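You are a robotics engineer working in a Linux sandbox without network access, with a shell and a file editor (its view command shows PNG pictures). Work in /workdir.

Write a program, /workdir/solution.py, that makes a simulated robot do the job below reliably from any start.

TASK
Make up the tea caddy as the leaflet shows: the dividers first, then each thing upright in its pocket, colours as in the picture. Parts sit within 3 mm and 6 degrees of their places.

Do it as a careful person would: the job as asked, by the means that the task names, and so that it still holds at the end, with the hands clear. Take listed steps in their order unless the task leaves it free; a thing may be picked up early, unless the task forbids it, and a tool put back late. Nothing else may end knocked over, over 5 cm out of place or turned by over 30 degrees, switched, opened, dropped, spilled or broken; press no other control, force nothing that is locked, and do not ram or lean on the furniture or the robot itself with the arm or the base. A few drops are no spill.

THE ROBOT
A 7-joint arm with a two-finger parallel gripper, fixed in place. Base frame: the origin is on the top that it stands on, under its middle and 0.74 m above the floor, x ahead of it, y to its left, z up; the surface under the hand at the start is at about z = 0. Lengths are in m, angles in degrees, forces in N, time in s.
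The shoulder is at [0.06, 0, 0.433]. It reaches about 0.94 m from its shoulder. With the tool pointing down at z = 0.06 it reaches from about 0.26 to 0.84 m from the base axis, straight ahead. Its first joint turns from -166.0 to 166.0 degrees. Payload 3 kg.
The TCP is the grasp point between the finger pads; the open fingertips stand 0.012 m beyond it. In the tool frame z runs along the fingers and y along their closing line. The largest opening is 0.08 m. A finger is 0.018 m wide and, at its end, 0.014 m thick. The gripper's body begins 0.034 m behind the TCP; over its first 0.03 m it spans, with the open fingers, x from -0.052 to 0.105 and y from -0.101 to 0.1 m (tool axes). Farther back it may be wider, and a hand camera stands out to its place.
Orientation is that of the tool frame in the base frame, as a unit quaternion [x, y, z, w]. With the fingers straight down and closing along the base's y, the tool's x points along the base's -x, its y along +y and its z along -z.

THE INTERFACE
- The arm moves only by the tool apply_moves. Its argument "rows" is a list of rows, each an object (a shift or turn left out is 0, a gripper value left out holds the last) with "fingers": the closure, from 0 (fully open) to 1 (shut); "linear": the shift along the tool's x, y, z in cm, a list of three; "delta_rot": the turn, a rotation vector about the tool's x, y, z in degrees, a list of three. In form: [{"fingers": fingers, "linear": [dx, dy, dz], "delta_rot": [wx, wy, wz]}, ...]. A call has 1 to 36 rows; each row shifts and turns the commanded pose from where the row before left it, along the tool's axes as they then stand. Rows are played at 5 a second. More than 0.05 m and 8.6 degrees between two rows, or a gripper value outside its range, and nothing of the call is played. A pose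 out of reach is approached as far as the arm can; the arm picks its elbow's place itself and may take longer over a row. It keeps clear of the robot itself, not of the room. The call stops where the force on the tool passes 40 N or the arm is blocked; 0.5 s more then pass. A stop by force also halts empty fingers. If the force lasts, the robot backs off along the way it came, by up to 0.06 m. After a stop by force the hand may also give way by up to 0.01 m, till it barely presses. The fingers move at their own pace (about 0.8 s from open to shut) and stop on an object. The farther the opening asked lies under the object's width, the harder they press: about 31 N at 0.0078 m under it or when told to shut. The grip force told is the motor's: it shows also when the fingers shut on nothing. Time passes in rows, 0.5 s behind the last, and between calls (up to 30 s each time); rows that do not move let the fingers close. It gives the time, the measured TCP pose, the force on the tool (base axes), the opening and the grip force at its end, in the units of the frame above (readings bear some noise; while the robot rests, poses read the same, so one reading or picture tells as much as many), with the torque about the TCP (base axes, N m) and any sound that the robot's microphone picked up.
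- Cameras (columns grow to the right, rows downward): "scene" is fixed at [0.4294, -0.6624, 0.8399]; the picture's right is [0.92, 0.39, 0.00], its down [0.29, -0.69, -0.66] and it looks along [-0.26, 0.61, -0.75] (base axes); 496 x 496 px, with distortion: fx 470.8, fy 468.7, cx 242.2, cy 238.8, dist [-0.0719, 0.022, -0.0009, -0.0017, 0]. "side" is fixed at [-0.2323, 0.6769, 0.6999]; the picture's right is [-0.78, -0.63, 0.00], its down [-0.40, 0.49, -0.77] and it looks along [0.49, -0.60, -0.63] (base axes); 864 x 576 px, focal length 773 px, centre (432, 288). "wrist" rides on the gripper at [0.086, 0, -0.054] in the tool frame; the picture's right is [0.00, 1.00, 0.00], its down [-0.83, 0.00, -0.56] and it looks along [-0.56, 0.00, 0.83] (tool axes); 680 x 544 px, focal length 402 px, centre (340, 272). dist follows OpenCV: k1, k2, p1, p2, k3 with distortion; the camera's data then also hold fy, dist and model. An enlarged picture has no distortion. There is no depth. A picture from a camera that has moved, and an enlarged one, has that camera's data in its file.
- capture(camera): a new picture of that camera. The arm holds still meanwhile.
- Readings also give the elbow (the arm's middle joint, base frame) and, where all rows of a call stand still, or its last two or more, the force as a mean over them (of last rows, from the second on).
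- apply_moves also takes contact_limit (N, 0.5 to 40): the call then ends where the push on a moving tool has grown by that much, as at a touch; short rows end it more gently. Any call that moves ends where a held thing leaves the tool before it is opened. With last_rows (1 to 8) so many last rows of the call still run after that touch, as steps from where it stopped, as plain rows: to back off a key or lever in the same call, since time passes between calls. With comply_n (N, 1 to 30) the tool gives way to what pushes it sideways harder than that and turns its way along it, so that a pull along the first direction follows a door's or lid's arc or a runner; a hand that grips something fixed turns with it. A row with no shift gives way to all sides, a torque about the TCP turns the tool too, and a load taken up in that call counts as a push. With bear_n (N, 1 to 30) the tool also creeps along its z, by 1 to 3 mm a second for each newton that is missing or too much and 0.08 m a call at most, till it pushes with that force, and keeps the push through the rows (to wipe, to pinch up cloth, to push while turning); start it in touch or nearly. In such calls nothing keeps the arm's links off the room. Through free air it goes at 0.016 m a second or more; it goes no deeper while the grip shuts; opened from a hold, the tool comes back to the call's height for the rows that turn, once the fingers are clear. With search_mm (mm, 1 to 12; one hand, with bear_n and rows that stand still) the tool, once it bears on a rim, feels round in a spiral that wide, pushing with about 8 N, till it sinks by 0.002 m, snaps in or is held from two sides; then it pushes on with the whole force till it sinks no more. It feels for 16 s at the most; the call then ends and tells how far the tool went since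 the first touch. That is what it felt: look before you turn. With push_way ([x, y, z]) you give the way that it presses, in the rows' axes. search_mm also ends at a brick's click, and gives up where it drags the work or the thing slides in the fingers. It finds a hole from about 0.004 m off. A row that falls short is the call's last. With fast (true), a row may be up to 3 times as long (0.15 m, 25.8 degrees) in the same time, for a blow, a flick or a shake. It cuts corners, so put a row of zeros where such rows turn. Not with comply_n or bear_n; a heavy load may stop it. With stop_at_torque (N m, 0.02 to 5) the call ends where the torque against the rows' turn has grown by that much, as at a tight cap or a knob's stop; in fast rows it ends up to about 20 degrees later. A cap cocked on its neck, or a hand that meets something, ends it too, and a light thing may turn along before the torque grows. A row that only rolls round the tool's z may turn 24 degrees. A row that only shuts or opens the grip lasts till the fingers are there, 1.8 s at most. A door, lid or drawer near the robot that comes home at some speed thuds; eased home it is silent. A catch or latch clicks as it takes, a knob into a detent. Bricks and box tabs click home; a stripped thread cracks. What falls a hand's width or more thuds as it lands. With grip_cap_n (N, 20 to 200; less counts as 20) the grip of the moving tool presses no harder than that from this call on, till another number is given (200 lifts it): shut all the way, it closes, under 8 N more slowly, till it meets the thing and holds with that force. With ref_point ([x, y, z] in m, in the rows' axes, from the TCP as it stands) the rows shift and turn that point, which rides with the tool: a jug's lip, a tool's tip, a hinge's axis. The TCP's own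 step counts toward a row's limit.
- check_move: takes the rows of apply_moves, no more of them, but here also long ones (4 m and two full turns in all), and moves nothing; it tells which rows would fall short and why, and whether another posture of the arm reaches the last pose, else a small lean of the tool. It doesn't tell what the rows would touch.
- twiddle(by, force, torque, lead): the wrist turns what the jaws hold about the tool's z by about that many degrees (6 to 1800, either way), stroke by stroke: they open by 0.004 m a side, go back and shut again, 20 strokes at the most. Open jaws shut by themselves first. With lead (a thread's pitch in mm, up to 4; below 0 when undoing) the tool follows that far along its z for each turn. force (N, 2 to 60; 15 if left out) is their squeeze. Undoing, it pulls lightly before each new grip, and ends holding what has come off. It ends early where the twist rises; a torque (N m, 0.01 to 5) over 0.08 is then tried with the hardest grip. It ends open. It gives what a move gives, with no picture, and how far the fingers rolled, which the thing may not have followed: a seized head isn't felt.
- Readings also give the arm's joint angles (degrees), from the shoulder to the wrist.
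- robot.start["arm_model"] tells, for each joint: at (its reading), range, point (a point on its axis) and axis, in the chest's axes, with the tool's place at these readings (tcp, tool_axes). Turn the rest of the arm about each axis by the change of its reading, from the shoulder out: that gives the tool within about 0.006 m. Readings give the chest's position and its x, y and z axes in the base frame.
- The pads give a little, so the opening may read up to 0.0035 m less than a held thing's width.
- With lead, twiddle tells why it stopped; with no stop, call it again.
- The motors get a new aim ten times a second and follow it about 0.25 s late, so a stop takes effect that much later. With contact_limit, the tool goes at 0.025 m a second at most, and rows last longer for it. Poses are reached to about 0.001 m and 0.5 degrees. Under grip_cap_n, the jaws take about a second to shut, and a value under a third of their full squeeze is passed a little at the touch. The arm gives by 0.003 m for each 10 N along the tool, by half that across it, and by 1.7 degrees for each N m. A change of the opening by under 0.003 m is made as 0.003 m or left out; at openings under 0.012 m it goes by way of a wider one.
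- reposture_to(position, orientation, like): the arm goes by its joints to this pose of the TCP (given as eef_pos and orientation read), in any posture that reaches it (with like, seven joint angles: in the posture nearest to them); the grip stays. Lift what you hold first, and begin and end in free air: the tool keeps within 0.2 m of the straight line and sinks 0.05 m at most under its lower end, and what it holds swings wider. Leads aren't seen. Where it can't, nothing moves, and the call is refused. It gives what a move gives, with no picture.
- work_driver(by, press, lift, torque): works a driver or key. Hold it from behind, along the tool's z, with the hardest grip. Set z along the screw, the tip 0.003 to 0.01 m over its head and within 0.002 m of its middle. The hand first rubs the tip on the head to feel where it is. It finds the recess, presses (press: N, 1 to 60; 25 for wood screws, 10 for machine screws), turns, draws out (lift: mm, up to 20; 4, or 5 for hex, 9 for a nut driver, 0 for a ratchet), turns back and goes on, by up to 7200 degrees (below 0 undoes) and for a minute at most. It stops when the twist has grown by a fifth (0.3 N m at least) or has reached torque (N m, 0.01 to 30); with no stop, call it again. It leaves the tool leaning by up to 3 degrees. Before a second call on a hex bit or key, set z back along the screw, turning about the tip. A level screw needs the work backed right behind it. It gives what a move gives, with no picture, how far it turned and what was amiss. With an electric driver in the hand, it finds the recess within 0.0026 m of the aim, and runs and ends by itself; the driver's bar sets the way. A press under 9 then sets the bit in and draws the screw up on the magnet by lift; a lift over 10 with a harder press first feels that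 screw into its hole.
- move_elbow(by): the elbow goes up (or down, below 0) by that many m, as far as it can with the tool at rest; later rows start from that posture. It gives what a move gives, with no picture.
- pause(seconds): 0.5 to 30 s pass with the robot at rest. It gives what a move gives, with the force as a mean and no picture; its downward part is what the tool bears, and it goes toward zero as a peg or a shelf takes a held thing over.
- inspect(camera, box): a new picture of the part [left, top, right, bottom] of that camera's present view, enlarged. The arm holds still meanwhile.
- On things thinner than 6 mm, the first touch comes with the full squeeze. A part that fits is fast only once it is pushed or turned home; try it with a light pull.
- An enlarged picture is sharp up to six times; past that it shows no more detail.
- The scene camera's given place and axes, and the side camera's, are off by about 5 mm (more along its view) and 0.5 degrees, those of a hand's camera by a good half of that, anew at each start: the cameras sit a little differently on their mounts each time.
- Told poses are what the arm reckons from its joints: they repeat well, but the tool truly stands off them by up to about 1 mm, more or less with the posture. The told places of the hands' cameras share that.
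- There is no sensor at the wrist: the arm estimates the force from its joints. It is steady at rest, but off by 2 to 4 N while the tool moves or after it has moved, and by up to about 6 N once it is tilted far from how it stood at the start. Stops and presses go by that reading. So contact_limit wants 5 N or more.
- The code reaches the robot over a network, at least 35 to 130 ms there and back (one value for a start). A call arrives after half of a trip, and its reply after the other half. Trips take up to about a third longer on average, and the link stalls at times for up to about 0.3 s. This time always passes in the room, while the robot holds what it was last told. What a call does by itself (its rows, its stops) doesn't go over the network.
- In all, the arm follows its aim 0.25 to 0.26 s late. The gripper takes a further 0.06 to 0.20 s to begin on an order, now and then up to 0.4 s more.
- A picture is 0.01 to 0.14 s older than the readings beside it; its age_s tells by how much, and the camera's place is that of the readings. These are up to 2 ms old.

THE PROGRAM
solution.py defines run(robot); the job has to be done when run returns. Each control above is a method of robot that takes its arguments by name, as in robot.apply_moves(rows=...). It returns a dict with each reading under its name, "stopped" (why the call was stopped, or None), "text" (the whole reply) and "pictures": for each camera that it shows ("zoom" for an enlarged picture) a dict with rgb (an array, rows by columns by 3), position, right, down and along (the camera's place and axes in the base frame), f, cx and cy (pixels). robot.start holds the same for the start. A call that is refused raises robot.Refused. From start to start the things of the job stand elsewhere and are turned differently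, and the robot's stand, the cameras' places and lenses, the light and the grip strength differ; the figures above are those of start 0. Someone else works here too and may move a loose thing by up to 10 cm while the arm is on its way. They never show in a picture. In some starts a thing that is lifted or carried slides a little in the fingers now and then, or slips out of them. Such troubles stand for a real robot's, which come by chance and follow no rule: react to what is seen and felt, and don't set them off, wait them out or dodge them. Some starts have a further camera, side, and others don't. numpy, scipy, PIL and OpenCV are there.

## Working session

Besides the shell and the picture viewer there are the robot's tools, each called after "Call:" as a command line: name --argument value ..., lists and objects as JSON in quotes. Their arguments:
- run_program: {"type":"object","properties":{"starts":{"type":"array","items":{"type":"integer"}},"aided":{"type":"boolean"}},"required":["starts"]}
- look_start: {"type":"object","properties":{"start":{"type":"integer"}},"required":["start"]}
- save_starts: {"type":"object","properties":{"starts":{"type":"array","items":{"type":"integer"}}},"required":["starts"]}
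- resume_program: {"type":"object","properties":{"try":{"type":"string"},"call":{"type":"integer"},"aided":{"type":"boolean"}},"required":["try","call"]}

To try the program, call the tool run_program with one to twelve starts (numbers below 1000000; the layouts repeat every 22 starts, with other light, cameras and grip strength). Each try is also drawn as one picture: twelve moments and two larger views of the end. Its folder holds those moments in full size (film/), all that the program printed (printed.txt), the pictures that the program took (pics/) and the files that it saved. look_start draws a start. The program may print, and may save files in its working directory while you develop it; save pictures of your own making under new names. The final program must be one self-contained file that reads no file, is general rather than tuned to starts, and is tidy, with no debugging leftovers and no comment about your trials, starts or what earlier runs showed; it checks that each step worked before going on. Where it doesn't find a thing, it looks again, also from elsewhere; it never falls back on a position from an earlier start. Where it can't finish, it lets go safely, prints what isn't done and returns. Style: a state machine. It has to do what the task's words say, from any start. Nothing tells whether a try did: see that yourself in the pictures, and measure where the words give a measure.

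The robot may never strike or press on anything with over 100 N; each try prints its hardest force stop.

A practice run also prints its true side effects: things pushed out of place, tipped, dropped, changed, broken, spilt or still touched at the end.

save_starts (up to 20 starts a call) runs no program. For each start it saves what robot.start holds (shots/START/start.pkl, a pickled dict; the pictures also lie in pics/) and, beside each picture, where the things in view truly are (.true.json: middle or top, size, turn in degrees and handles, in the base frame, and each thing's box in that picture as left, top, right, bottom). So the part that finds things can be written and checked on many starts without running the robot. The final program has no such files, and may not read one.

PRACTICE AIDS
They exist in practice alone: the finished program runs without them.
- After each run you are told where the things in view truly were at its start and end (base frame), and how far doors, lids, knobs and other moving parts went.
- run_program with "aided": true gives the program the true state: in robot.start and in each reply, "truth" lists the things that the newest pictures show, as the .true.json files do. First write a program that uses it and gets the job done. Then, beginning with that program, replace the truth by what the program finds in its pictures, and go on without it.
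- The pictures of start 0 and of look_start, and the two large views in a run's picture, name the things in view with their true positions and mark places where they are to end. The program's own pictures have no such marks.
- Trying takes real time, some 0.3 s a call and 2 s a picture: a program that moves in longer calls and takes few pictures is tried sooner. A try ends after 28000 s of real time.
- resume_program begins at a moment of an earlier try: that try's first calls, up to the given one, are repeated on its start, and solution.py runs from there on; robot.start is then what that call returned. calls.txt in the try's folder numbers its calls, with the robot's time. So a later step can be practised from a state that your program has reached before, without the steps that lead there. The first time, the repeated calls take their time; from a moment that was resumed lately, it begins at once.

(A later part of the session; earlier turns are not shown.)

```bash
cd /workdir && cat src/30_vision.py src/40_detect.py
```

```text
# ------------------------------------------------------------ edge fitting

MOUNT = frame(CAMERA_AT, turn(1, -34.2) @ turn(2, 90))
CHROMA_GAIN = 2.0
FAINT_EDGE = 0.08
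DIM = 20
SURPRISE = 0.005
FEWEST_POINTS = 8


def finger_solids(gap, margin=0.0):
    """The fingers in the tool frame: each has a straight tip and a slanting shank."""
    solids = []
    for side in (-1, 1):
        solids.append(Solid(frame((0, side * (gap + FINGER_THICKNESS) / 2, 0.003)),
                            np.array([0.009, 0.007, 0.009]) + margin))
        solids.append(Solid(frame((0, side * (gap / 2 + 0.0135), -0.021), turn(0, side * 23)),
                            np.array([0.0105, 0.0075, 0.019]) + margin))
    return solids


def vivid(rgb):
    return CHROMA_GAIN * rgb - (CHROMA_GAIN - 1) * rgb.mean(-1, keepdims=True)


def hidden(eye, points, solids):
    """Which points have one of the solids between them and the eye."""
    blocked = np.zeros(len(points), bool)
    if not len(points):
        return blocked
    axis = unit(points.mean(0) - eye)
    cone = np.arccos(np.clip((unit(points - eye) @ axis).min(), -1, 1))
    middles = np.array([solid.pose[:3, 3] for solid in solids]) - eye
    sizes = np.linalg.norm([solid.half for solid in solids], axis=1) / np.linalg.norm(middles, axis=1)
    near = np.arccos(np.clip(unit(middles) @ axis, -1, 1)) < cone + np.where(sizes < 1, np.arcsin(sizes.clip(0, 1)), 4)
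    for solid in compress(solids, near):
        back = inverse(solid.pose)
        start = moved(back, eye)
        ray = moved(back, points) - start
        ray[np.abs(ray) < 1e-9] = 1e-9
        half = np.maximum(np.asarray(solid.half) - 0.8 * MM, 0.2 * MM)
        low, high = (-half - start) / ray, (half - start) / ray
        enter, leave = np.minimum(low, high).max(1), np.maximum(low, high).min(1)
        if solid.round:
            square = (ray[:, :2] ** 2).sum(1)
            middle = -(ray[:, :2] @ start[:2]) / square
            reach = np.sqrt(np.maximum(middle ** 2 - (start[:2] @ start[:2] - half[0] ** 2) / square, 0))
            enter, leave = np.maximum(enter, middle - reach), np.minimum(leave, middle + reach)
        blocked |= (enter < leave) & (enter < 1) & (leave > 0)
    return blocked


class View:
    """A picture of the hand camera, with the tool pose that it was taken from."""

    def __init__(self, picture, tool, gap, mount):
        self.image = np.ascontiguousarray(picture["rgb"]).astype(np.float32)
        self.focal = picture["f"]
        self.centre = np.array([picture["cx"], picture["cy"]]) - 0.5
        self.size = np.array(self.image.shape[1::-1])
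        self.tool, self.gap, self.mount = tool, gap, mount
        self.load = []

    @property
    def camera(self):
        return self.tool @ self.mount

    @cached_property
    def features(self):
        return Features(self)

    def project(self, points):
        """Pixels and depths."""
        local = moved(inverse(self.camera), points)
        depth = np.maximum(local[..., 2], 1e-3)
        return self.focal * local[..., :2] / depth[..., None] + self.centre, depth

    def sample(self, pixels):
        return cv2.remap(self.image, pixels.astype(np.float32), None, cv2.INTER_LINEAR, None, cv2.BORDER_REPLICATE)

    def sees(self, points, solids=(), margin=1.5 * MM):
        pixels, depth = self.project(points)
        seen = ((pixels > 3) & (pixels < self.size - 4)).all(1) & (depth > 0.02)
        fingers = placed(self.tool, finger_solids(self.gap, margin))
        seen[seen] = ~hidden(self.camera[:3, 3], points[seen], fingers + self.load + list(solids))
        return seen


class Trace:
    """The picture across each edge point of a model that a view should show, and where it has edges.

    An edge is worth more if it is clear and has the thing's colour on its inner side only.
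    """

    STEP = 0.5

    def __init__(self, view, model, pose, others, reach):
        camera = view.camera
        edges = model.edges_from(moved(inverse(pose), camera[:3, 3]))
        points = moved(pose, edges["point"])
        plane = np.cross(unit(points - camera[:3, 3]), edges["tangent"] @ pose[:3, :3].T)
        seen = view.sees(points, placed(pose, model.solids) + list(others)) & (np.linalg.norm(plane, axis=1) > 0.3)
        self.edges, self.points, self.count = edges[seen], points[seen], seen.sum()
        if self.count < FEWEST_POINTS:
            return
        outward = self.edges["normals"].sum(1) @ pose[:3, :3].T
        plane = plane[seen] * np.where((plane[seen] * outward).sum(1, keepdims=True) < 0, -1, 1)
        self.pixels, depth = view.project(self.points)
        across = plane @ camera[:3, :2]
        self.scale = view.focal / depth
        self.slope = plane / np.linalg.norm(across, axis=1, keepdims=True) * self.scale[:, None]
        self.weights = self.edges["length"] * self.edges["trust"]
        self.error = np.hypot(0.7, (0.25 * MM + np.where(self.edges["outline"], 0, 0.5 * self.edges["bevel"])) * self.scale)
        self.read(view, Colour(*self.edges["colour"].T[..., None]), unit(across), reach)

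    def read(self, view, colour, across, reach):
        """Finds the maxima of the contrast along the lines across the edge points, going outward."""
        millimetre = np.median(self.scale) * MM / self.STEP
        strip = 3 + int(0.8 * millimetre)
        span = int(np.clip(reach / MM * millimetre, 6, 240))
        offsets = np.arange(-span - strip - 2, span + strip + 3) * self.STEP
        line = self.pixels[:, None] + offsets[:, None] * across[:, None]
        along = (across[:, ::-1] * (1, -1) * (0.35 * self.edges["length"] * self.scale)[:, None])[:, None]
        profile = sum(view.sample(line + share * along) for share in np.linspace(-1, 1, 7)) / 7
        profile = ndimage.gaussian_filter1d(profile, 1.0, axis=1)
        step = np.linalg.norm(np.gradient(vivid(profile), axis=1), axis=2) * 2
        alike = ndimage.uniform_filter1d(colour.matches(cv2.cvtColor(profile, cv2.COLOR_RGB2HSV)) * 1.0, strip, axis=1)
        inner, outer = (np.roll(alike, side * (2 + strip // 2), axis=1) for side in (1, -1))
        outline = self.edges["outline"][:, None]
        fitting = 0.2 + 0.8 * np.where(outline, inner, np.maximum(inner, outer))
        merit = step * fitting * (1 - 0.6 * outer * outline)
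        rank = merit / np.maximum(ndimage.maximum_filter1d(merit, 11 + 2 * int(millimetre), axis=1), 1e-6)
        light = ndimage.uniform_filter1d(profile.mean(2), 9, axis=1)
        contrast = np.maximum(step - np.quantile(step, 0.3), 0) / (light + 14)
        left, right = np.roll(step, 1, axis=1), np.roll(step, -1, axis=1)
        top = (step >= left) & (step > right)
        fraction = np.where(top, 0.5 * (left - right) / np.minimum(left - 2 * step + right, -1e-6), 0)
        inside = np.abs(offsets) <= span * self.STEP
        self.weights = self.weights * (1 - np.exp(-(light[:, np.abs(offsets) <= 3].max(1) / DIM) ** 2) + 0.05)
        self.places = (offsets + self.STEP * fraction)[:, inside]
        self.worth = (top * fitting * rank ** 1.5 * contrast ** 2 / (contrast ** 2 + FAINT_EDGE ** 2))[:, inside]

    def lever(self, pivot):
        """How the edge points move across their edges when they are shifted, or turned about a pivot."""
        return np.hstack([self.slope, np.cross(self.points - pivot, self.slope)])

    def match(self, shifts, width):
        """For each edge point shifted so, the place of the picture's edge that suits it best and how well it does."""
        merit = self.worth * np.exp(-0.5 * ((self.places - shifts[:, None]) / (width * self.error)[:, None]) ** 2)
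        best = np.arange(self.count), merit.argmax(1)
        return self.places[best], merit[best]

    def shares(self, lever):
        """Weights for the edge points under which the few that alone fix a way of moving count too."""
        lever = lever / self.error[:, None]
        normal = (lever.T * self.weights) @ lever
        leverage = self.weights * (lever * np.linalg.solve(normal + 0.01 * np.eye(6), lever.T).T).sum(1)
        return (self.weights / self.weights.sum() + leverage / leverage.sum()) / 2


def nudged(pose, six):
    """A pose shifted, and turned about its own origin, in the base axes."""
    return frame(pose[:3, 3] + six[:3], Rotation.from_rotvec(six[3:]).as_matrix() @ pose[:3, :3])


def nudge_between(start, end):
    return np.r_[end[:3, 3] - start[:3, 3], Rotation.from_matrix(end[:3, :3] @ start[:3, :3].T).as_rotvec()]


def between(start, end, share):
    return nudged(start, nudge_between(start, end) * share)


def doubt(shift, rise, tilt, spin):
    """The covariance of a nudge, from its spreads in mm and degrees."""
    return np.diag(np.r_[np.array([shift, shift, rise]) * MM, np.radians([tilt, tilt, spin])] ** 2)


@dataclass
class Sighting:
    """A pose fitted to one picture, with the normal equations of a further nudge."""
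    view: View
    pose: np.ndarray
    normal: np.ndarray
    moment: np.ndarray
    support: float
    length: float


def likely_nudges(trace, lever, root, shares):
    """Searches the three most doubtful ways that a shape may have moved for the best matches."""
    _, sizes, ways = np.linalg.svd(lever @ root * np.sqrt(shares)[:, None], full_matrices=False)
    steps = np.maximum(3.5 * sizes[:3], 1)
    steps = np.ceil(steps * min(1, np.cbrt(3e5 / trace.count / steps.prod()))).astype(int)
    axes = [np.linspace(-2.8, 2.8, 2 * count + 1) for count in steps]
    grid = lattice(*axes)
    nudges = grid @ ways[:3] @ root.T
    blur = max(0.8, 1.3 * (sizes[:3] / steps).max(), np.median(trace.error) / 2) / trace.STEP
    evidence = np.minimum(ndimage.gaussian_filter1d(trace.worth, blur, axis=1) * blur * 2.5, 1).astype(np.float32)
    middle = evidence.shape[1] // 2
    index = np.clip((nudges @ lever.T / trace.STEP + middle + 0.5).astype(int), 0, 2 * middle)
    score = evidence[np.arange(trace.count), index] @ shares - SURPRISE * (grid ** 2).sum(1)
    peaks = score == ndimage.maximum_filter(score.reshape([len(axis) for axis in axes]), 3).ravel()
    peaks &= score > score.max() - 0.15
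    return nudges[peaks][np.argsort(-score[peaks])[:6]]


def fit(view, model, guess, prior, others=()):
    """Fits a model to a picture, near a guess whose covariance is the prior."""
    root, stiffness, spread = np.linalg.cholesky(prior), np.linalg.inv(prior), np.sqrt(np.diag(prior))
    nothing = Sighting(view, guess, np.zeros((6, 6)), np.zeros(6), 0.0, 0.0)

    def settled(pose, widths):
        trace = Trace(view, model, pose, others, 2.5 * MM)
        if trace.count < FEWEST_POINTS:
            return nothing
        lever, back, change = trace.lever(pose[:3, 3]), nudge_between(pose, guess), np.zeros(6)
        for width in widths:
            places, found = trace.match(lever @ change, width)
            weighted = lever.T * found * trace.weights / (4 * MM) / trace.error ** 2
            normal, moment = weighted @ lever, weighted @ places
            change = np.linalg.solve(normal + stiffness, moment + stiffness @ back)
        found = trace.match(lever @ change, 1)[1]
        overall = found @ trace.shares(lever @ root)
        fixing = trace.weights[:, None] * (unit(trace.slope) @ pose[:3, :2]) ** 2
        support = (overall + ((found @ fixing + 4 * MM * overall) / (fixing.sum(0) + 4 * MM)).min()) / 2
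        return Sighting(view, nudged(pose, change), normal, moment - normal @ change, support, trace.weights.sum())

    def merit(sighting):
        change = nudge_between(guess, sighting.pose)
        return sighting.support - SURPRISE * change @ stiffness @ change

    reach = 3 * (spread[:3].max() + spread[3:].max() * model.shape.size.max() / 2) + MM
    wide = Trace(view, model, guess, others, reach)
    if wide.count < FEWEST_POINTS:
        return nothing
    lever = wide.lever(guess[:3, 3])
    starts = likely_nudges(wide, lever, root, wide.shares(lever @ root))
    best = max((settled(nudged(guess, start), (2.6, 2, 1.5, 1.2, 1)) for start in starts), key=merit)
    return settled(best.pose, (1.3, 1, 1))


def carried_along(origin, pose):
    """How a pose is nudged when it rides on a frame that is nudged about an origin."""
    out = np.eye(6)
    out[:3, 3:] = np.cross(np.eye(3), pose[:3, 3] - origin).T
    return out


def doubt_in_hand(tool, pose, spreads):
    """The covariance of a nudge of a held thing, from spreads in mm and degrees about the pads' axes."""
    change = carried_along(moved(tool, FINGERTIP / 2 * Z), pose) @ np.kron(np.diag([MM, np.radians(1)]), tool[:3, :3]) * spreads
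    return change @ change.T


def adjust(mount, sightings, poses, priors):
    """The camera's mount and the things' poses that agree best with the sightings of each thing."""
    views = list({id(s.view): s.view for group in sightings for s in group}.values())
    blocks = [doubt(3, 5, 0.35, 0.35)] + list(priors) + [doubt(0.4, 0.4, 0.05, 0.05)] * len(views)
    stiffness = linalg.block_diag(*map(np.linalg.inv, blocks))
    change, terms = np.zeros(len(stiffness)), []
    for index, (group, pose) in enumerate(zip(sightings, poses)):
        for seen in group:
            camera, link = seen.view.camera, np.zeros((6, len(change)))
            link[:, :6] = -carried_along(camera[:3, 3], pose) @ np.kron(np.eye(2), camera[:3, :3])
            link[:, 6 + 6 * index:][:, :6] = np.eye(6)
            link[:, 6 + 6 * (len(poses) + views.index(seen.view)):][:, :6] = -carried_along(camera[:3, 3], pose)
            terms.append((seen, link, nudge_between(pose, seen.pose)))
    for tolerance in (1e6, 1000, 300, 100, 50, 50):
        normal, moment = stiffness.copy(), np.zeros(len(change))
        for seen, link, offset in terms:
            miss = link @ change - offset
            trust = 1 / (1 + miss @ seen.normal @ miss / tolerance)
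            normal += trust * link.T @ seen.normal @ link
            moment += trust * link.T @ (seen.normal @ offset + seen.moment)
        change = np.linalg.solve(normal, moment)
    nudges = change.reshape(-1, 6)
    return mount @ twist(nudges[0]), [nudged(pose, six) for pose, six in zip(poses, nudges[1:])]


# --------------------------------------------------------------- detection

TRAY = 4 * MM


class Features:
    """What a search needs of a view: colours, straight lines and the directions of edges."""

    def __init__(self, view):
        self.view, self.masks = view, {}
        self.hsv = cv2.cvtColor(cv2.GaussianBlur(view.image, (0, 0), 0.8), cv2.COLOR_RGB2HSV)
        self.free = np.ones(self.hsv.shape[:2], np.uint8)
        for solid in placed(view.tool, finger_solids(view.gap, 2 * MM)):
            corners = view.project(moved(solid.pose, lattice(*[(-h, h) for h in solid.half])))[0]
            cv2.fillConvexPoly(self.free, cv2.convexHull(corners.astype(np.int32)), 0)
        self.free[[0, -1]] = self.free[:, [0, -1]] = 0

    @cached_property
    def grain(self):
        """Per pixel, a number whose angle is twice the gradient's and whose size nears 1 on a clear edge."""
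        smooth = cv2.GaussianBlur(vivid(self.view.image), (0, 0), 0.8)
        slope = (cv2.Sobel(smooth, -1, 1, 0) + 1j * cv2.Sobel(smooth, -1, 0, 1)) / 8
        doubled = (slope ** 2).sum(2)
        doubled /= np.abs(doubled) + (0.08 * (cv2.blur(smooth.mean(2), (5, 5)) + 18)) ** 2
        return ndimage.gaussian_filter(doubled, 0.7) * self.free

    @cached_property
    def segments(self):
        shades = (16 * np.sqrt(vivid(self.view.image).clip(0, 250))).astype(np.uint8)
        found = [cv2.createLineSegmentDetector().detect(shades[..., channel].copy())[0] for channel in (0, 2)]
        return np.vstack([np.empty((0, 2, 2))] + [ends.reshape(-1, 2, 2) for ends in found if ends is not None])

    def mask(self, colour):
        if colour not in self.masks:
            self.masks[colour] = colour.matches(self.hsv) * self.free
        return self.masks[colour]

    def ground(self, pixels, height):
        """Where the rays of these pixels meet a level plane."""
        camera = self.view.camera
        rays = (pixels - self.view.centre) / self.view.focal @ camera[:3, :2].T + camera[:3, 2]
        return camera[:2, 3] + rays[..., :2] * (camera[2, 3] - height) / np.maximum(-rays[..., 2:], 0.05)

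    def guesses(self, shape, colour, foot):
        """Rows of x, y and yaw that put a side of the shape on a line, or its round top on its colour."""
        if not shape.sides:
            rows, columns = np.nonzero(self.mask(colour)[::2, ::2])
            return np.c_[self.ground(2.0 * np.c_[columns, rows], foot + shape.size[2]), np.zeros(len(rows))]
        out = []
        for side in shape.sides:
            span, ends = side[1] - side[0], self.ground(self.segments, foot + side[0, 2])
            ends = np.vstack([ends, ends[:, ::-1]])
            run, length = ends[:, 1] - ends[:, 0], np.linalg.norm(span)
            spare = length - np.linalg.norm(run, axis=1)
            slides = np.arange(-length / 2, length / 2, max(2.5 * MM, length / 80))
            fitting = (spare > -0.15 * length) & (spare < 0.75 * length) & (length > 0.01)
            which, slide = np.nonzero((np.abs(slides) < np.abs(spare)[:, None] / 2 + 4 * MM) & fitting[:, None])
            yaws = np.degrees(np.arctan2(run[which, 1], run[which, 0]) - np.arctan2(span[1], span[0]))
            middles = ends[which].mean(1) + unit(run[which]) * slides[slide, None]
            out.append(np.c_[middles - (turn(2, yaws) @ side.mean(0))[:, :2], yaws])
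        return np.vstack(out)

    def pixels(self, guesses, points):
        """Where a shape's points show for each guess, as complex numbers."""
        yaws, (x, y, z) = np.radians(guesses[:, 2]), points.T
        terms = np.c_[guesses[:, :2], np.cos(yaws), np.sin(yaws), np.ones(len(yaws))].astype(np.float32)
        back, none = inverse(self.view.camera)[:3], np.zeros(len(points))
        one = none + 1
        world = np.array([[one, none, none, none], [none, one, none, none], [x, y, none, none],
                          [-y, x, none, none], [none, none, z, one]])
        across, down, depth = terms @ np.einsum("ij,tjp->itp", back, world).astype(np.float32)
        return (across + 1j * down) * (self.view.focal / np.maximum(depth, 1e-3)) + complex(*self.view.centre)

    def index(self, pixels):
        width, height = self.view.size
        return (pixels.imag + 0.5).clip(0, height - 1).astype(int), (pixels.real + 0.5).clip(0, width - 1).astype(int)

    def coloured(self, guesses, points, colour):
        """For each guess, the share of these points that have the colour."""
        index = self.index(self.pixels(guesses, points))
        return self.mask(colour)[index].sum(1) / np.maximum(self.free[index].sum(1), 0.5 * len(points))

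    def candidates(self, shape, colour, foot, allowed, count=3):
        """The poses, among the allowed, at which the picture looks most like the shape."""
        guesses = self.guesses(shape, colour, foot)
        points, tangents = shape.edges["point"] + foot * Z, shape.edges["tangent"]
        score = self.coloured(guesses, shape.skin + foot * Z, colour)
        upper = shape.edges["normals"][..., 2].max(1) > 0.3
        for axis, least in enumerate((0.55, 0.12)):
            guesses, score = guesses[score > least], score[score > least]
            group = np.flatnonzero(upper & (np.abs(tangents[:, axis]) > 0.45))
            group = group[::max(1, len(group) // 14)]
            pixels = self.pixels(guesses, points[group])
            along = np.conj(self.pixels(guesses, points[group] + 2 * MM * tangents[group]) - pixels)
            index = self.index(pixels)
            match = -(self.grain[index] * along ** 2).real / (np.abs(along) ** 2 + 1e-6)
            score *= 0.1 + np.maximum(match.sum(1), 0) / np.maximum(self.free[index].sum(1), 0.6 * len(group))
        order = np.argsort(-score)[:5000]
        guesses, out = guesses[order[(score[order] > 0.05) & allowed(guesses[order, :2])]], []
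        while len(guesses) and len(out) < count:
            out.append(flat(*guesses[0, :2], foot, guesses[0, 2]))
            guesses = guesses[np.linalg.norm(guesses[:, :2] - guesses[0, :2], axis=1) > 0.012]
        return out


def credit(sighting, shape, colour):
    """How much a sighting speaks for the thing being there; below 0 it speaks against it."""
    features, skin = sighting.view.features, moved(sighting.pose, shape.skin)
    index = features.index(features.pixels(np.zeros((1, 3)), skin))
    shown = features.free[index]
    share = features.mask(colour)[index].sum() / max(shown.sum(), 1)
    weight = min(1, 5 * sighting.length / (shape.edges["length"] @ shape.edges["trust"]), 2 * shown.mean())
    return (sighting.support * min(1, share / 0.85) - 0.35) * weight


def facing(sighting, shape, others):
    """Above 0 if the shape's gaps show where the sighting has them, below 0 if they show on the other side."""
    view, axis, total = sighting.view, shape.gap_axis, 0.0
    for gap in shape.gaps:
        strip = gap + np.array([-1, 0, 1])[:, None, None] * SLOT_WIDTH * MM * axis
        spots = moved(sighting.pose, np.vstack([strip, strip * (1 - 2 * axis)]))
        if view.sees(spots.reshape(-1, 3), placed(sighting.pose, shape.solids) + others).all():
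            colours = vivid(view.sample(view.project(spots)[0])).mean(1).reshape(2, 3, 3)
            here, opposite = np.linalg.norm(np.diff(colours, axis=1), axis=2).min(1)
            total += (here - opposite) / (colours.mean() + 18)
    return total


def detect(views, model, others, allowed, drift):
    """The places where the views may show a thing, the best first, each as its credit and its sightings.

    The drift is how many mm the views may disagree by.
    """
    found, shape, colour = [], model.shape, model.colour
    for view in views:
        for pose in view.features.candidates(shape, colour, TRAY / 2, allowed):
            if any(distance(pose, group[0].pose)[0] < (drift + 3) * MM for _, group in found):
                continue
            first = fit(view, model, pose, doubt(2, 2, 0.2, 2), others)
            if credit(first, shape, colour) > 0 and allowed(first.pose[None, :2, 3])[0]:
                group = [first] + [fit(other, model, first.pose, doubt(drift, 2, 0.2, 1), others)
                                   for other in views if other is not view]
                credits = np.array([credit(sighting, shape, colour) for sighting in group])
                found.append((credits.sum(), list(compress(group, credits > 0))))
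    return sorted(found, key=lambda entry: -entry[0])
```

```bash
cd /workdir && cat src/50_plan.py src/60_parts.py src/70_arm.py
```

```text
# ---------------------------------------------------------------- planning

TABLE = Solid(flat(0, 0, TRAY - 0.5), (3, 3, 0.5))
ROBOT = [STAND, MAST] + TRUNK
TALLEST_PART = 0.074
ROUTE_MARGIN = 0.018
CARRY_HEIGHT = 0.095
JOINT_WEIGHT = np.array([0.6, 0.8, 0.6, 0.6, 0.7, 0.7, 0.25])


@dataclass(eq=False)
class Grip:
    """A tool pose in a part's frame, with the openings that go with it."""
    tool: np.ndarray
    ready: float
    asked: float
    held: float
    loose: float
    cost: float


def grips(spots, yaws, leans, held, ready, loose, asked=0.0, cost=0.0):
    """Grips at spots of a part; places and openings in mm."""
    openings = np.array([ready, asked, held, loose]) * MM
    return [Grip(pointing_down(np.array(spot) * MM, yaw, lean), *openings, cost + 4 * max(lean, -1.5 * lean))
            for spot in spots for yaw in yaws for lean in leans]


ALL_ROUND, LENGTHWISE, CROSSWISE = range(0, 360, 15), (90, -90), (0, 180)
LEANS = (0, 12, -12, 24, -22, 34)
GRIPS = {
    LONG_DIVIDER: grips([(0, 0, 22)], CROSSWISE, LEANS, 4.2, 26, 18),
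    SHORT_DIVIDER: grips([(-9, 0, 22)], CROSSWISE, LEANS, 4.2, 26, 18),
    BLOCK: grips([(0, 0, 36)], LENGTHWISE, LEANS[:3], 38.2, 56, 52)
    + grips([(0, 0, 37)], CROSSWISE, LEANS[:3], 47, 64, 56, cost=60),
    POD: grips([(0, 0, 32.2)], ALL_ROUND, LEANS + (45,), 31.5, 48, 42)
    + grips([(0, 0, 36.7)], ALL_ROUND, LEANS, 31.5, 44, 42, cost=100),
    CARTON: grips([(0, 0, 58)], CROSSWISE, LEANS, 47, 64, 56, asked=45)
    + grips([(0, 0, 65)], LENGTHWISE, LEANS, 30, 44, 38, asked=28, cost=120),
    POT: grips([(0, 0, 43)], LENGTHWISE, LEANS[:3], 73.6, 56, 62, asked=80)
    + grips([(52, 0, 43), (-52, 0, 43)], LENGTHWISE, LEANS[:3], 3.9, 20, 14, cost=200),
    LID: grips([(0, 0, 27)], range(0, 360, 30), LEANS[:4], 17, 36, 28),
    CUP: grips([(0, 0, 60)], ALL_ROUND, LEANS, 55.5, 74, 64)
    + grips([(0, 0, 65)], ALL_ROUND, LEANS, 55.5, 70, 64, cost=40)
    + [grip for yaw in ALL_ROUND for side in (-1, 1)
       for grip in grips([turn(2, yaw) @ (0, side * 26.7, 62)], [yaw], LEANS[:4], 3, 20, 12, cost=200)],
    CADDY: grips([(0, 64, 32), (0, -64, 32)], CROSSWISE, LEANS, 8.8, 30, 24),
}


def joint_distance(a, b):
    return np.linalg.norm((a - b) * JOINT_WEIGHT, axis=-1)


def turns_of(shape):
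    """The turns about its upright axis that leave a shape as it was."""
    return [flat(0, 0, 0, yaw) for yaw in (range(0, 360, shape.period) if shape.period else ALL_ROUND)]


def surface_points(solids, step):
    points = []
    for solid in solids:
        local = box_points(-np.array(solid.half), solid.half, step)
        if solid.round:
            local[:, :2] *= np.minimum(1, solid.half[0] / (np.hypot(local[:, 0], local[:, 1]) + 1e-9))[:, None]
        points.append(moved(solid.pose, local))
    return np.vstack(points)


@cache
def finger_points(opening):
    return surface_points(finger_solids(opening), 4.5 * MM)


def hand_cost(pose, opening, obstacles, own):
    """What it costs to bring the hand straight down to a pose; infinite where it would touch something."""
    near = [solid for solid in obstacles + ROBOT if solid.gap(pose[:3, 3]) < 0.17]
    fingers = least_gap(near + [TABLE], moved(pose, finger_points(opening))).min()
    body = moved(pose, HAND_BODY)
    body = least_gap(near + own + [TABLE], np.vstack([body, body + 0.04 * Z])).min()
    if fingers < 1.5 * MM or body < 4.5 * MM:
        return np.inf
    return 25 * max(7 - fingers / MM, 0) + 6 * max(20 - body / MM, 0)


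@dataclass(eq=False)
class Station:
    """A tool pose with the pose above it, and the postures up there that can go down to it."""
    pose: np.ndarray
    above: np.ndarray
    postures: np.ndarray
    costs: np.ndarray

    def nearest(self, joints, count):
        """The best postures to go to from these joint angles, and what each costs."""
        costs = self.costs + joint_distance(self.postures, joints)
        order = np.argsort(costs)[:count]
        return self.postures[order], costs[order]


class Site:
    """The surroundings of one place where the hand is to work."""

    def __init__(self, obstacles, own, tall, foot):
        self.obstacles, self.own, self.tall = obstacles, own, tall
        self.rise = max(CARRY_HEIGHT - foot, 0.06)
        self.known = {}

    def station(self, pose, opening):
        key = (opening, *pose.round(4).flat)
            self.known[key] = self.work_out(pose, opening)

    def work_out(self, pose, opening):
        cost = hand_cost(pose, opening, self.obstacles, self.own)
        if np.isinf(cost):
            return None
        above = shifted(pose, self.rise * Z)
        postures, costs = good_postures([above, pose], self.tall)
        return Station(pose, above, postures, costs + cost) if len(costs) else None


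def best_transfer(options, start, target, turns, pick, put, joints):
    """The grip, station and postures that take a part from its start pose to its target most easily."""
    best = (np.inf, None)
    for grip in sorted(options, key=lambda option: option.cost):
        if grip.cost + 60 > best[0]:
            break
        first = pick.station(start @ grip.tool, grip.ready)
        if first is None:
            continue
        costs = grip.cost + first.costs + 0.2 * joint_distance(first.postures, joints)
        if costs.min() > best[0]:
            continue
        for second in filter(None, (put.station(target @ spin @ grip.tool, grip.loose) for spin in turns)):
            totals = costs + (joint_distance(first.postures[:, None], second.postures) + second.costs).min(1)
            if totals.min() < best[0]:
                best = (totals.min(), (grip, replace(first, costs=totals)))
    return best[1]


def route(start, goal, tall, load, most_tilt, attempt=0):
    """Postures to pass between two postures, such that the hand and its load stay clear; None if there are none."""
    points = np.vstack([HAND_OUTLINE, load])
    ends = Postures([start, goal])
    upright = ends.rotation[0].T @ Z
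    least_up = min(np.cos(np.radians(most_tilt)), (ends.rotation[1] @ upright)[2] - 0.1)
    shares = np.linspace(0, 1, 14)

    def room(joints):
        arm = Postures(joints.reshape(-1, 7))
        world = arm.on_tool(points)
        gaps = np.minimum(least_gap(tall + ROBOT, world), world[..., 2] - TALLEST_PART).min(1)
        gaps = np.minimum(gaps, arm.link_gap(tall) + 0.008)
        return np.where((arm.rotation @ upright)[:, 2] > least_up, gaps, -1).reshape(joints.shape[:-1])

    def clear(first, last):
        gaps = room(np.atleast_2d(first)[:, None] + shares[:, None] * np.atleast_2d(last - first)[:, None])
        near_ends = np.minimum(gaps[:, :1] + 0.05 * shares, gaps[:, -1:] + 0.05 * (1 - shares)) - 2 * MM
        return (gaps >= np.minimum(ROUTE_MARGIN, near_ends)).all(1)

    if attempt < 2 and clear(start, goal)[0]:
        return []
    random, leaving, arriving = np.random.default_rng(attempt), np.empty((0, 7)), np.empty((0, 7))
    for scatter in (6, 12, 20, 30):
        vias = start + random.uniform(0, 1, (120, 1)) * (goal - start)
        vias = vias + scatter * (random.normal(size=vias.shape) - (0, 0.5, 0, 0.3, 0, 0, 0))
        vias = vias[(Postures(vias).slack() > 3) & (room(vias) > ROUTE_MARGIN + 4 * MM)]
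        vias = vias[np.argsort(joint_distance(start, vias) + joint_distance(vias, goal))][:50]
        if not len(vias):
            continue
        out, back = clear(start, vias), clear(vias, goal)
        if (out & back).any():
            return [vias[out & back][0]]
        leaving, arriving = np.vstack([leaving, vias[out][:3]]), np.vstack([arriving, vias[back][:3]])
    for via in leaving if len(arriving) else ():
        onward = arriving[clear(via, arriving)]
        if len(onward):
            return [via, onward[0]]
    return None


def looking_down(camera, yaw, lean):
    """The tool pose that has the camera at a place."""
    pose = pointing_down((0, 0, 0), yaw, lean)
    return shifted(pose, np.asarray(camera) - pose[:3, :3] @ CAMERA_AT)


# ------------------------------------------------------------------ things

BACK_ROW, FRONT_ROW = 34.75, -27.25
SURE_CREDIT, LEAST_CREDIT = 0.5, 0.25
CLEAR_FACING = 0.5


@dataclass(eq=False)
class Thing:
    """Something on the table.  A part has a place in the frame of its holder, so deep under the holder's rim."""
    name: str
    shape: Shape
    colour: Colour
    holder: "Thing" = None
    place: np.ndarray = None
    depth: float = 0.0
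    loose_pose: np.ndarray = None
    seat: np.ndarray = None
    last_seen: np.ndarray = None
    facing: float = 0.0
    setbacks: int = 0
    bad_grips: list = field(default_factory=list)

    @property
    def seated(self):
        return self.seat is not None

    @property
    def pose(self):
        """Where it is, if that is known; a seated part rides with its holder."""
        if not self.seated:
            return self.loose_pose
        return None if self.holder.pose is None else self.holder.pose @ self.seat

    @pose.setter
    def pose(self, pose):
        if self.seated:
            seat = inverse(self.holder.pose) @ pose
            self.seat = flat(*seat[:2, 3], self.place[2, 3], yaw_of(seat))
        else:
            self.loose_pose = pose

    @property
    def solids(self):
        return [] if self.pose is None else placed(self.pose, self.shape.solids)

    @property
    def facing_known(self):
        return not self.shape.gaps or self.facing >= CLEAR_FACING

    def rides_on(self, other):
        return self.seated and (self.holder is other or self.holder.rides_on(other))

    def lose(self):
        self.last_seen = self.last_seen if self.pose is None else self.pose[:3, 3]
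        self.loose_pose, self.seat, self.facing = None, None, 0.0

    def settle(self):
        """Counts the part as seated if it lies close enough to its place, in any of its alike turns."""
        offset = inverse(self.holder.pose @ self.place) @ self.pose
        left = wrapped(yaw_of(offset), self.shape.period) if self.shape.period else 0
        if np.hypot(*offset[:2, 3]) < 2.3 * MM and abs(offset[2, 3]) < 3 * MM and max(abs(left), tilt_of(offset)) < 4:
            self.seat = self.place @ flat(*offset[:2, 3], 0, left)
        return self.seated


def leaflet_steps(caddy):
    """The parts, grouped by the leaflet's steps."""
    def part(name, shape, colour, x, y, z=FLOOR, yaw=0.0, holder=caddy):
        return Thing(name, shape, colour, holder, flat(x * MM, y * MM, z * MM, yaw), holder.shape.size[2] - z * MM)

    block = part("pod block", BLOCK, BROWN, 0, BACK_ROW)
    pot = part("sugar pot", POT, WHITE, 0, FRONT_ROW)
    return [[part("long divider", LONG_DIVIDER, BAMBOO, 0, SLOT_Y)],
            [part("left divider", SHORT_DIVIDER, BAMBOO, -SLOT_X, 0, yaw=90),
             part("right divider", SHORT_DIVIDER, BAMBOO, SLOT_X, 0, yaw=90)],
            [block],
            [part(f"{name} pod", POD, colour, x, 0, HOLE_FLOOR, holder=block) for name, colour, x in
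             (("purple", PURPLE, 0), ("gold", GOLD, -HOLE_PITCH), ("teal", TEAL, HOLE_PITCH))],
            [part(f"{name} carton", CARTON, colour, x, BACK_ROW) for name, colour, x in
             (("red", RED, -108.7), ("yellow", YELLOW, -76.8), ("blue", BLUE, 108.7), ("green", GREEN, 76.8))],
            [pot],
            [part("lid", LID, BAMBOO, 0, 0, 40 - LID_PLUG, holder=pot)],
            [part("left cup", CUP, WHITE, -92.75, FRONT_ROW), part("right cup", CUP, WHITE, 92.75, FRONT_ROW)]]


class Table:
    """What is known of the things on the table."""

    def __init__(self):
        self.caddy = Thing("caddy", CADDY, BROWN)
        self.leaflet = Thing("leaflet", LEAFLET, ANY)
        self.tub = Thing("tub", TUB, TEAL)
        self.steps = leaflet_steps(self.caddy)
        self.parts = [part for step in self.steps for part in step]
        self.by_size = sorted(self.parts, key=lambda part: -part.shape.size.prod())
        self.things = [self.caddy, self.leaflet, self.tub] + self.parts
        self.free_spots = []

    def solids(self, *left_out):
        return [solid for thing in self.things if thing not in left_out for solid in thing.solids]

    def tall(self):
        """What stands higher than the parts do; until the leaflet is found, it may be anywhere."""
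        return self.leaflet.solids or [Solid(flat(1.4, 0, 0.1), (1, 1, 0.17))]

    def site(self, part, pose):
        return Site(self.solids(part), placed(pose, part.shape.solids), self.tall(), pose[2, 3])

    def note_free_spot(self, part):
        """Keeps the spot that a part is lifted from, as one that is known to be flat."""
        if part.shape not in (LONG_DIVIDER, SHORT_DIVIDER) and tilt_of(part.pose) < 1 and part.pose[2, 3] < 7 * MM:
            self.free_spots.append(part.pose[:3, 3])

    def spots_for(self, part):
        """Poses at which a part may be set down, those with the most room first."""
        spots = np.reshape(self.free_spots, (-1, 3))
        room = np.minimum(least_gap(self.solids(part), spots + 0.02 * Z), STAND.gap(spots + 0.07 * Z) - 0.06)
        order = [index for index in np.argsort(-room) if room[index] > np.hypot(*part.shape.size[:2]) / 2 + 0.01]
        return [flat(*spots[index], yaw_of(part.pose) + yaw) for index in order
                for yaw in ((0, 90) if part.shape.period else (0,))]

    def model(self, thing):
        """A thing with all that is seated in it."""
        return Model(thing.shape, thing.colour,
                     [(self.model(part), part.seat) for part in self.parts if part.seated and part.holder is thing])

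    def around(self, thing):
        """The solids of all but a thing and what is seated in it."""
        return self.solids(thing, *[part for part in self.parts if part.rides_on(thing)])

    def sight(self, thing, view, prior, guess=None):
        return fit(view, self.model(thing), thing.pose if guess is None else guess, prior, self.around(thing))

    def note_facing(self, thing, sightings):
        """Gathers evidence of which way round a thing stands, and turns its pose if that is wrong."""
        thing.facing += sum(facing(sighting, thing.shape, self.solids(thing)) for sighting in sightings)
        if thing.facing < 0:
            thing.pose, thing.facing = thing.pose @ flat(0, 0, 0, 180), -thing.facing

    def discover(self, thing, views, least_credit, drift=2):
        """Looks for a thing, in the free space that the views show."""
        others = self.around(thing)

        def allowed(spots):
            reach = np.hypot(*spots.T)
            return (reach > 0.12) & (reach < 0.9) & (least_gap(others, np.c_[spots, np.full(len(spots), 0.008)]) > 0.004)

        found = detect(views, self.model(thing), others, allowed, drift)
        if not found or found[0][0] < least_credit:
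            return False
        thing.pose = max(found[0][1], key=lambda sighting: sighting.support * sighting.length).pose
        return True

    def refine(self, things, views, mount, spread):
        """Fits the things to all the views at once, and returns the camera's mount that goes with that."""
        for shift in (spread, 1):
            groups = [[self.sight(thing, view, doubt(shift, 2, 0.3, 0.4 * shift)) for view in views] for thing in things]
            groups = [[seen for seen in group if seen.support > 0.35 and seen.length > 0.06] for group in groups]
            level = [flat(*thing.pose[:2, 3], 0 if thing is self.caddy else TRAY / 2, yaw_of(thing.pose))
                     for thing in things]
            priors = [doubt(8, 0.7 if thing is self.caddy else 2, 0.15, 2) for thing in things]
            mount, poses = adjust(mount, groups, level, priors)
            for thing, pose in zip(things, poses):
                thing.pose = pose
            for view in views:
                view.mount = mount
        return mount


# --------------------------------------------------------------------- arm

LEAST_ROW = 3 * MM
TOUCH = 8.0
NO_LOAD = np.empty((0, 3))


def row_between(start, end):
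    step = inverse(start) @ end
    return {"linear": (100 * step[:3, 3]).tolist(),
            "delta_rot": Rotation.from_matrix(step[:3, :3]).as_rotvec(degrees=True).tolist()}


class Arm:
    """The robot's controls.

    Its pose is kept in the same reckoning as that of the hand camera.  Its aim is the pose that it
    was last told, from which the next rows go on.
    """

    def __init__(self, robot):
        self.robot, self.mount, self.bias = robot, MOUNT, np.zeros(3)
        self.read(robot.start)

    def read(self, reply):
        self.pose = self.aim = frame(reply["eef_pos"] + self.bias, Rotation.from_quat(reply["orientation"]).as_matrix())
        self.joints = np.array(reply["joint angles"], float)
        self.gap, self.stopped = reply["finger_gap"], bool(reply.get("stopped"))

    def call(self, control, **arguments):
        """Whether a moving control ran to its end."""
        self.stopped = False
        try:
            self.read(control(**arguments))
        except self.robot.Refused:
            return False
        return not self.stopped

    def look(self, free=True):
        """A view from the hand camera; while the hand is free, it also shows where the aim is."""
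        picture = self.robot.capture(camera="wrist")["pictures"]["wrist"]
        axes = np.column_stack([picture["right"], picture["down"], picture["along"]])
        tool = frame(picture["position"], Rotation.from_matrix(axes).as_matrix()) @ inverse(MOUNT)
        self.bias = self.bias + 0.2 * (tool - self.pose)[:3, 3]
        self.pose, self.aim = tool, shifted(self.aim, 0.3 * free * (tool - self.aim)[:3, 3])
        return View(picture, tool, self.gap, self.mount)

    def play(self, path, touch=None, **first_row):
        """Takes the tool through poses, a row for each; whether it got to the last."""
        rows = [row_between(a, b) for a, b in pairwise([self.aim] + path)]
        rows[0].update(first_row)
        limit = {"contact_limit": touch} if touch else {}
        shift, angle = np.inf, np.inf
        if self.call(self.robot.apply_moves, rows=rows, **limit):
            shift, angle = distance(self.pose, path[-1])
        if shift < 4 * MM and angle < 2:
            self.aim = path[-1]
        return self.aim is path[-1]

    def set_gap(self, gap):
        return self.play([self.aim] * 2, fingers=float(np.clip(1 - gap / WIDEST, 0, 1)))

    def go(self, goal, step=0.02, touch=None):
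        """Moves straight to a pose, or up to a touch.  The arm ignores tiny rows, so those go by way of a hop."""
        length, angle = distance(self.aim, goal)
        count = int(np.clip(np.ceil(max(length / step, angle / 5)), 1, 35))
        hop = length < LEAST_ROW
        end = shifted(goal, 1.3 * LEAST_ROW * Z) if hop else goal
        path = [between(self.aim, end, share) for share in np.linspace(0, 1, count + 1)[1:]]
        start, way = self.aim, (goal - self.aim)[:3, 3]
        arrived = self.play(path + [goal] if hop else path, touch)
        if self.stopped and not hop:
            self.aim = between(start, goal, (self.pose - start)[:3, 3] @ way / length ** 2)
        return arrived

    def circle(self, middle, radius):
        """Moves the tool round a level circle and back to its middle."""
        steps = np.arange(1, 14)
        radii = radius * np.minimum(1, np.minimum(steps, steps[-1] - steps) / 1.5)
        return self.play([shifted(middle, offset) for offset in turn(2, 36 * steps) @ X * radii[:, None]])

    def rise_to(self, height):
        return height < self.pose[2, 3] + LEAST_ROW or self.go(shifted(self.aim, (height - self.aim[2, 3]) * Z))

    def follow(self, postures):
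        """Goes through postures by the joints, in hops that are short enough to keep to the planned way."""
        for start, end in pairwise([self.joints] + postures):
            for share in np.linspace(0, 1, int(joint_distance(start, end) / 75) + 2)[1:]:
                joints = start + share * (end - start)
                pose = Postures(joints).pose()
                if not self.call(self.robot.reposture_to, position=(pose[:3, 3] - self.bias).tolist(),
                                 orientation=Rotation.from_matrix(pose[:3, :3]).as_quat().tolist(), like=joints.tolist()):
                    return False
                self.aim = pose
        return True

    def swing(self, station, tall, load=NO_LOAD, most_tilt=180):
        """Brings the tool above a station, in the best of its postures that a clear route leads to."""
        for attempt, rank in enumerate((0, 1, 0, 3, 0, 6)):
            posture = station.nearest(self.joints, rank + 1)[0][-1]
            vias = route(self.joints, posture, tall, load, most_tilt, attempt)
            if vias is not None and self.follow(vias + [posture]):
                return self.go(station.above)
            if self.stopped:
                break
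        return False
```

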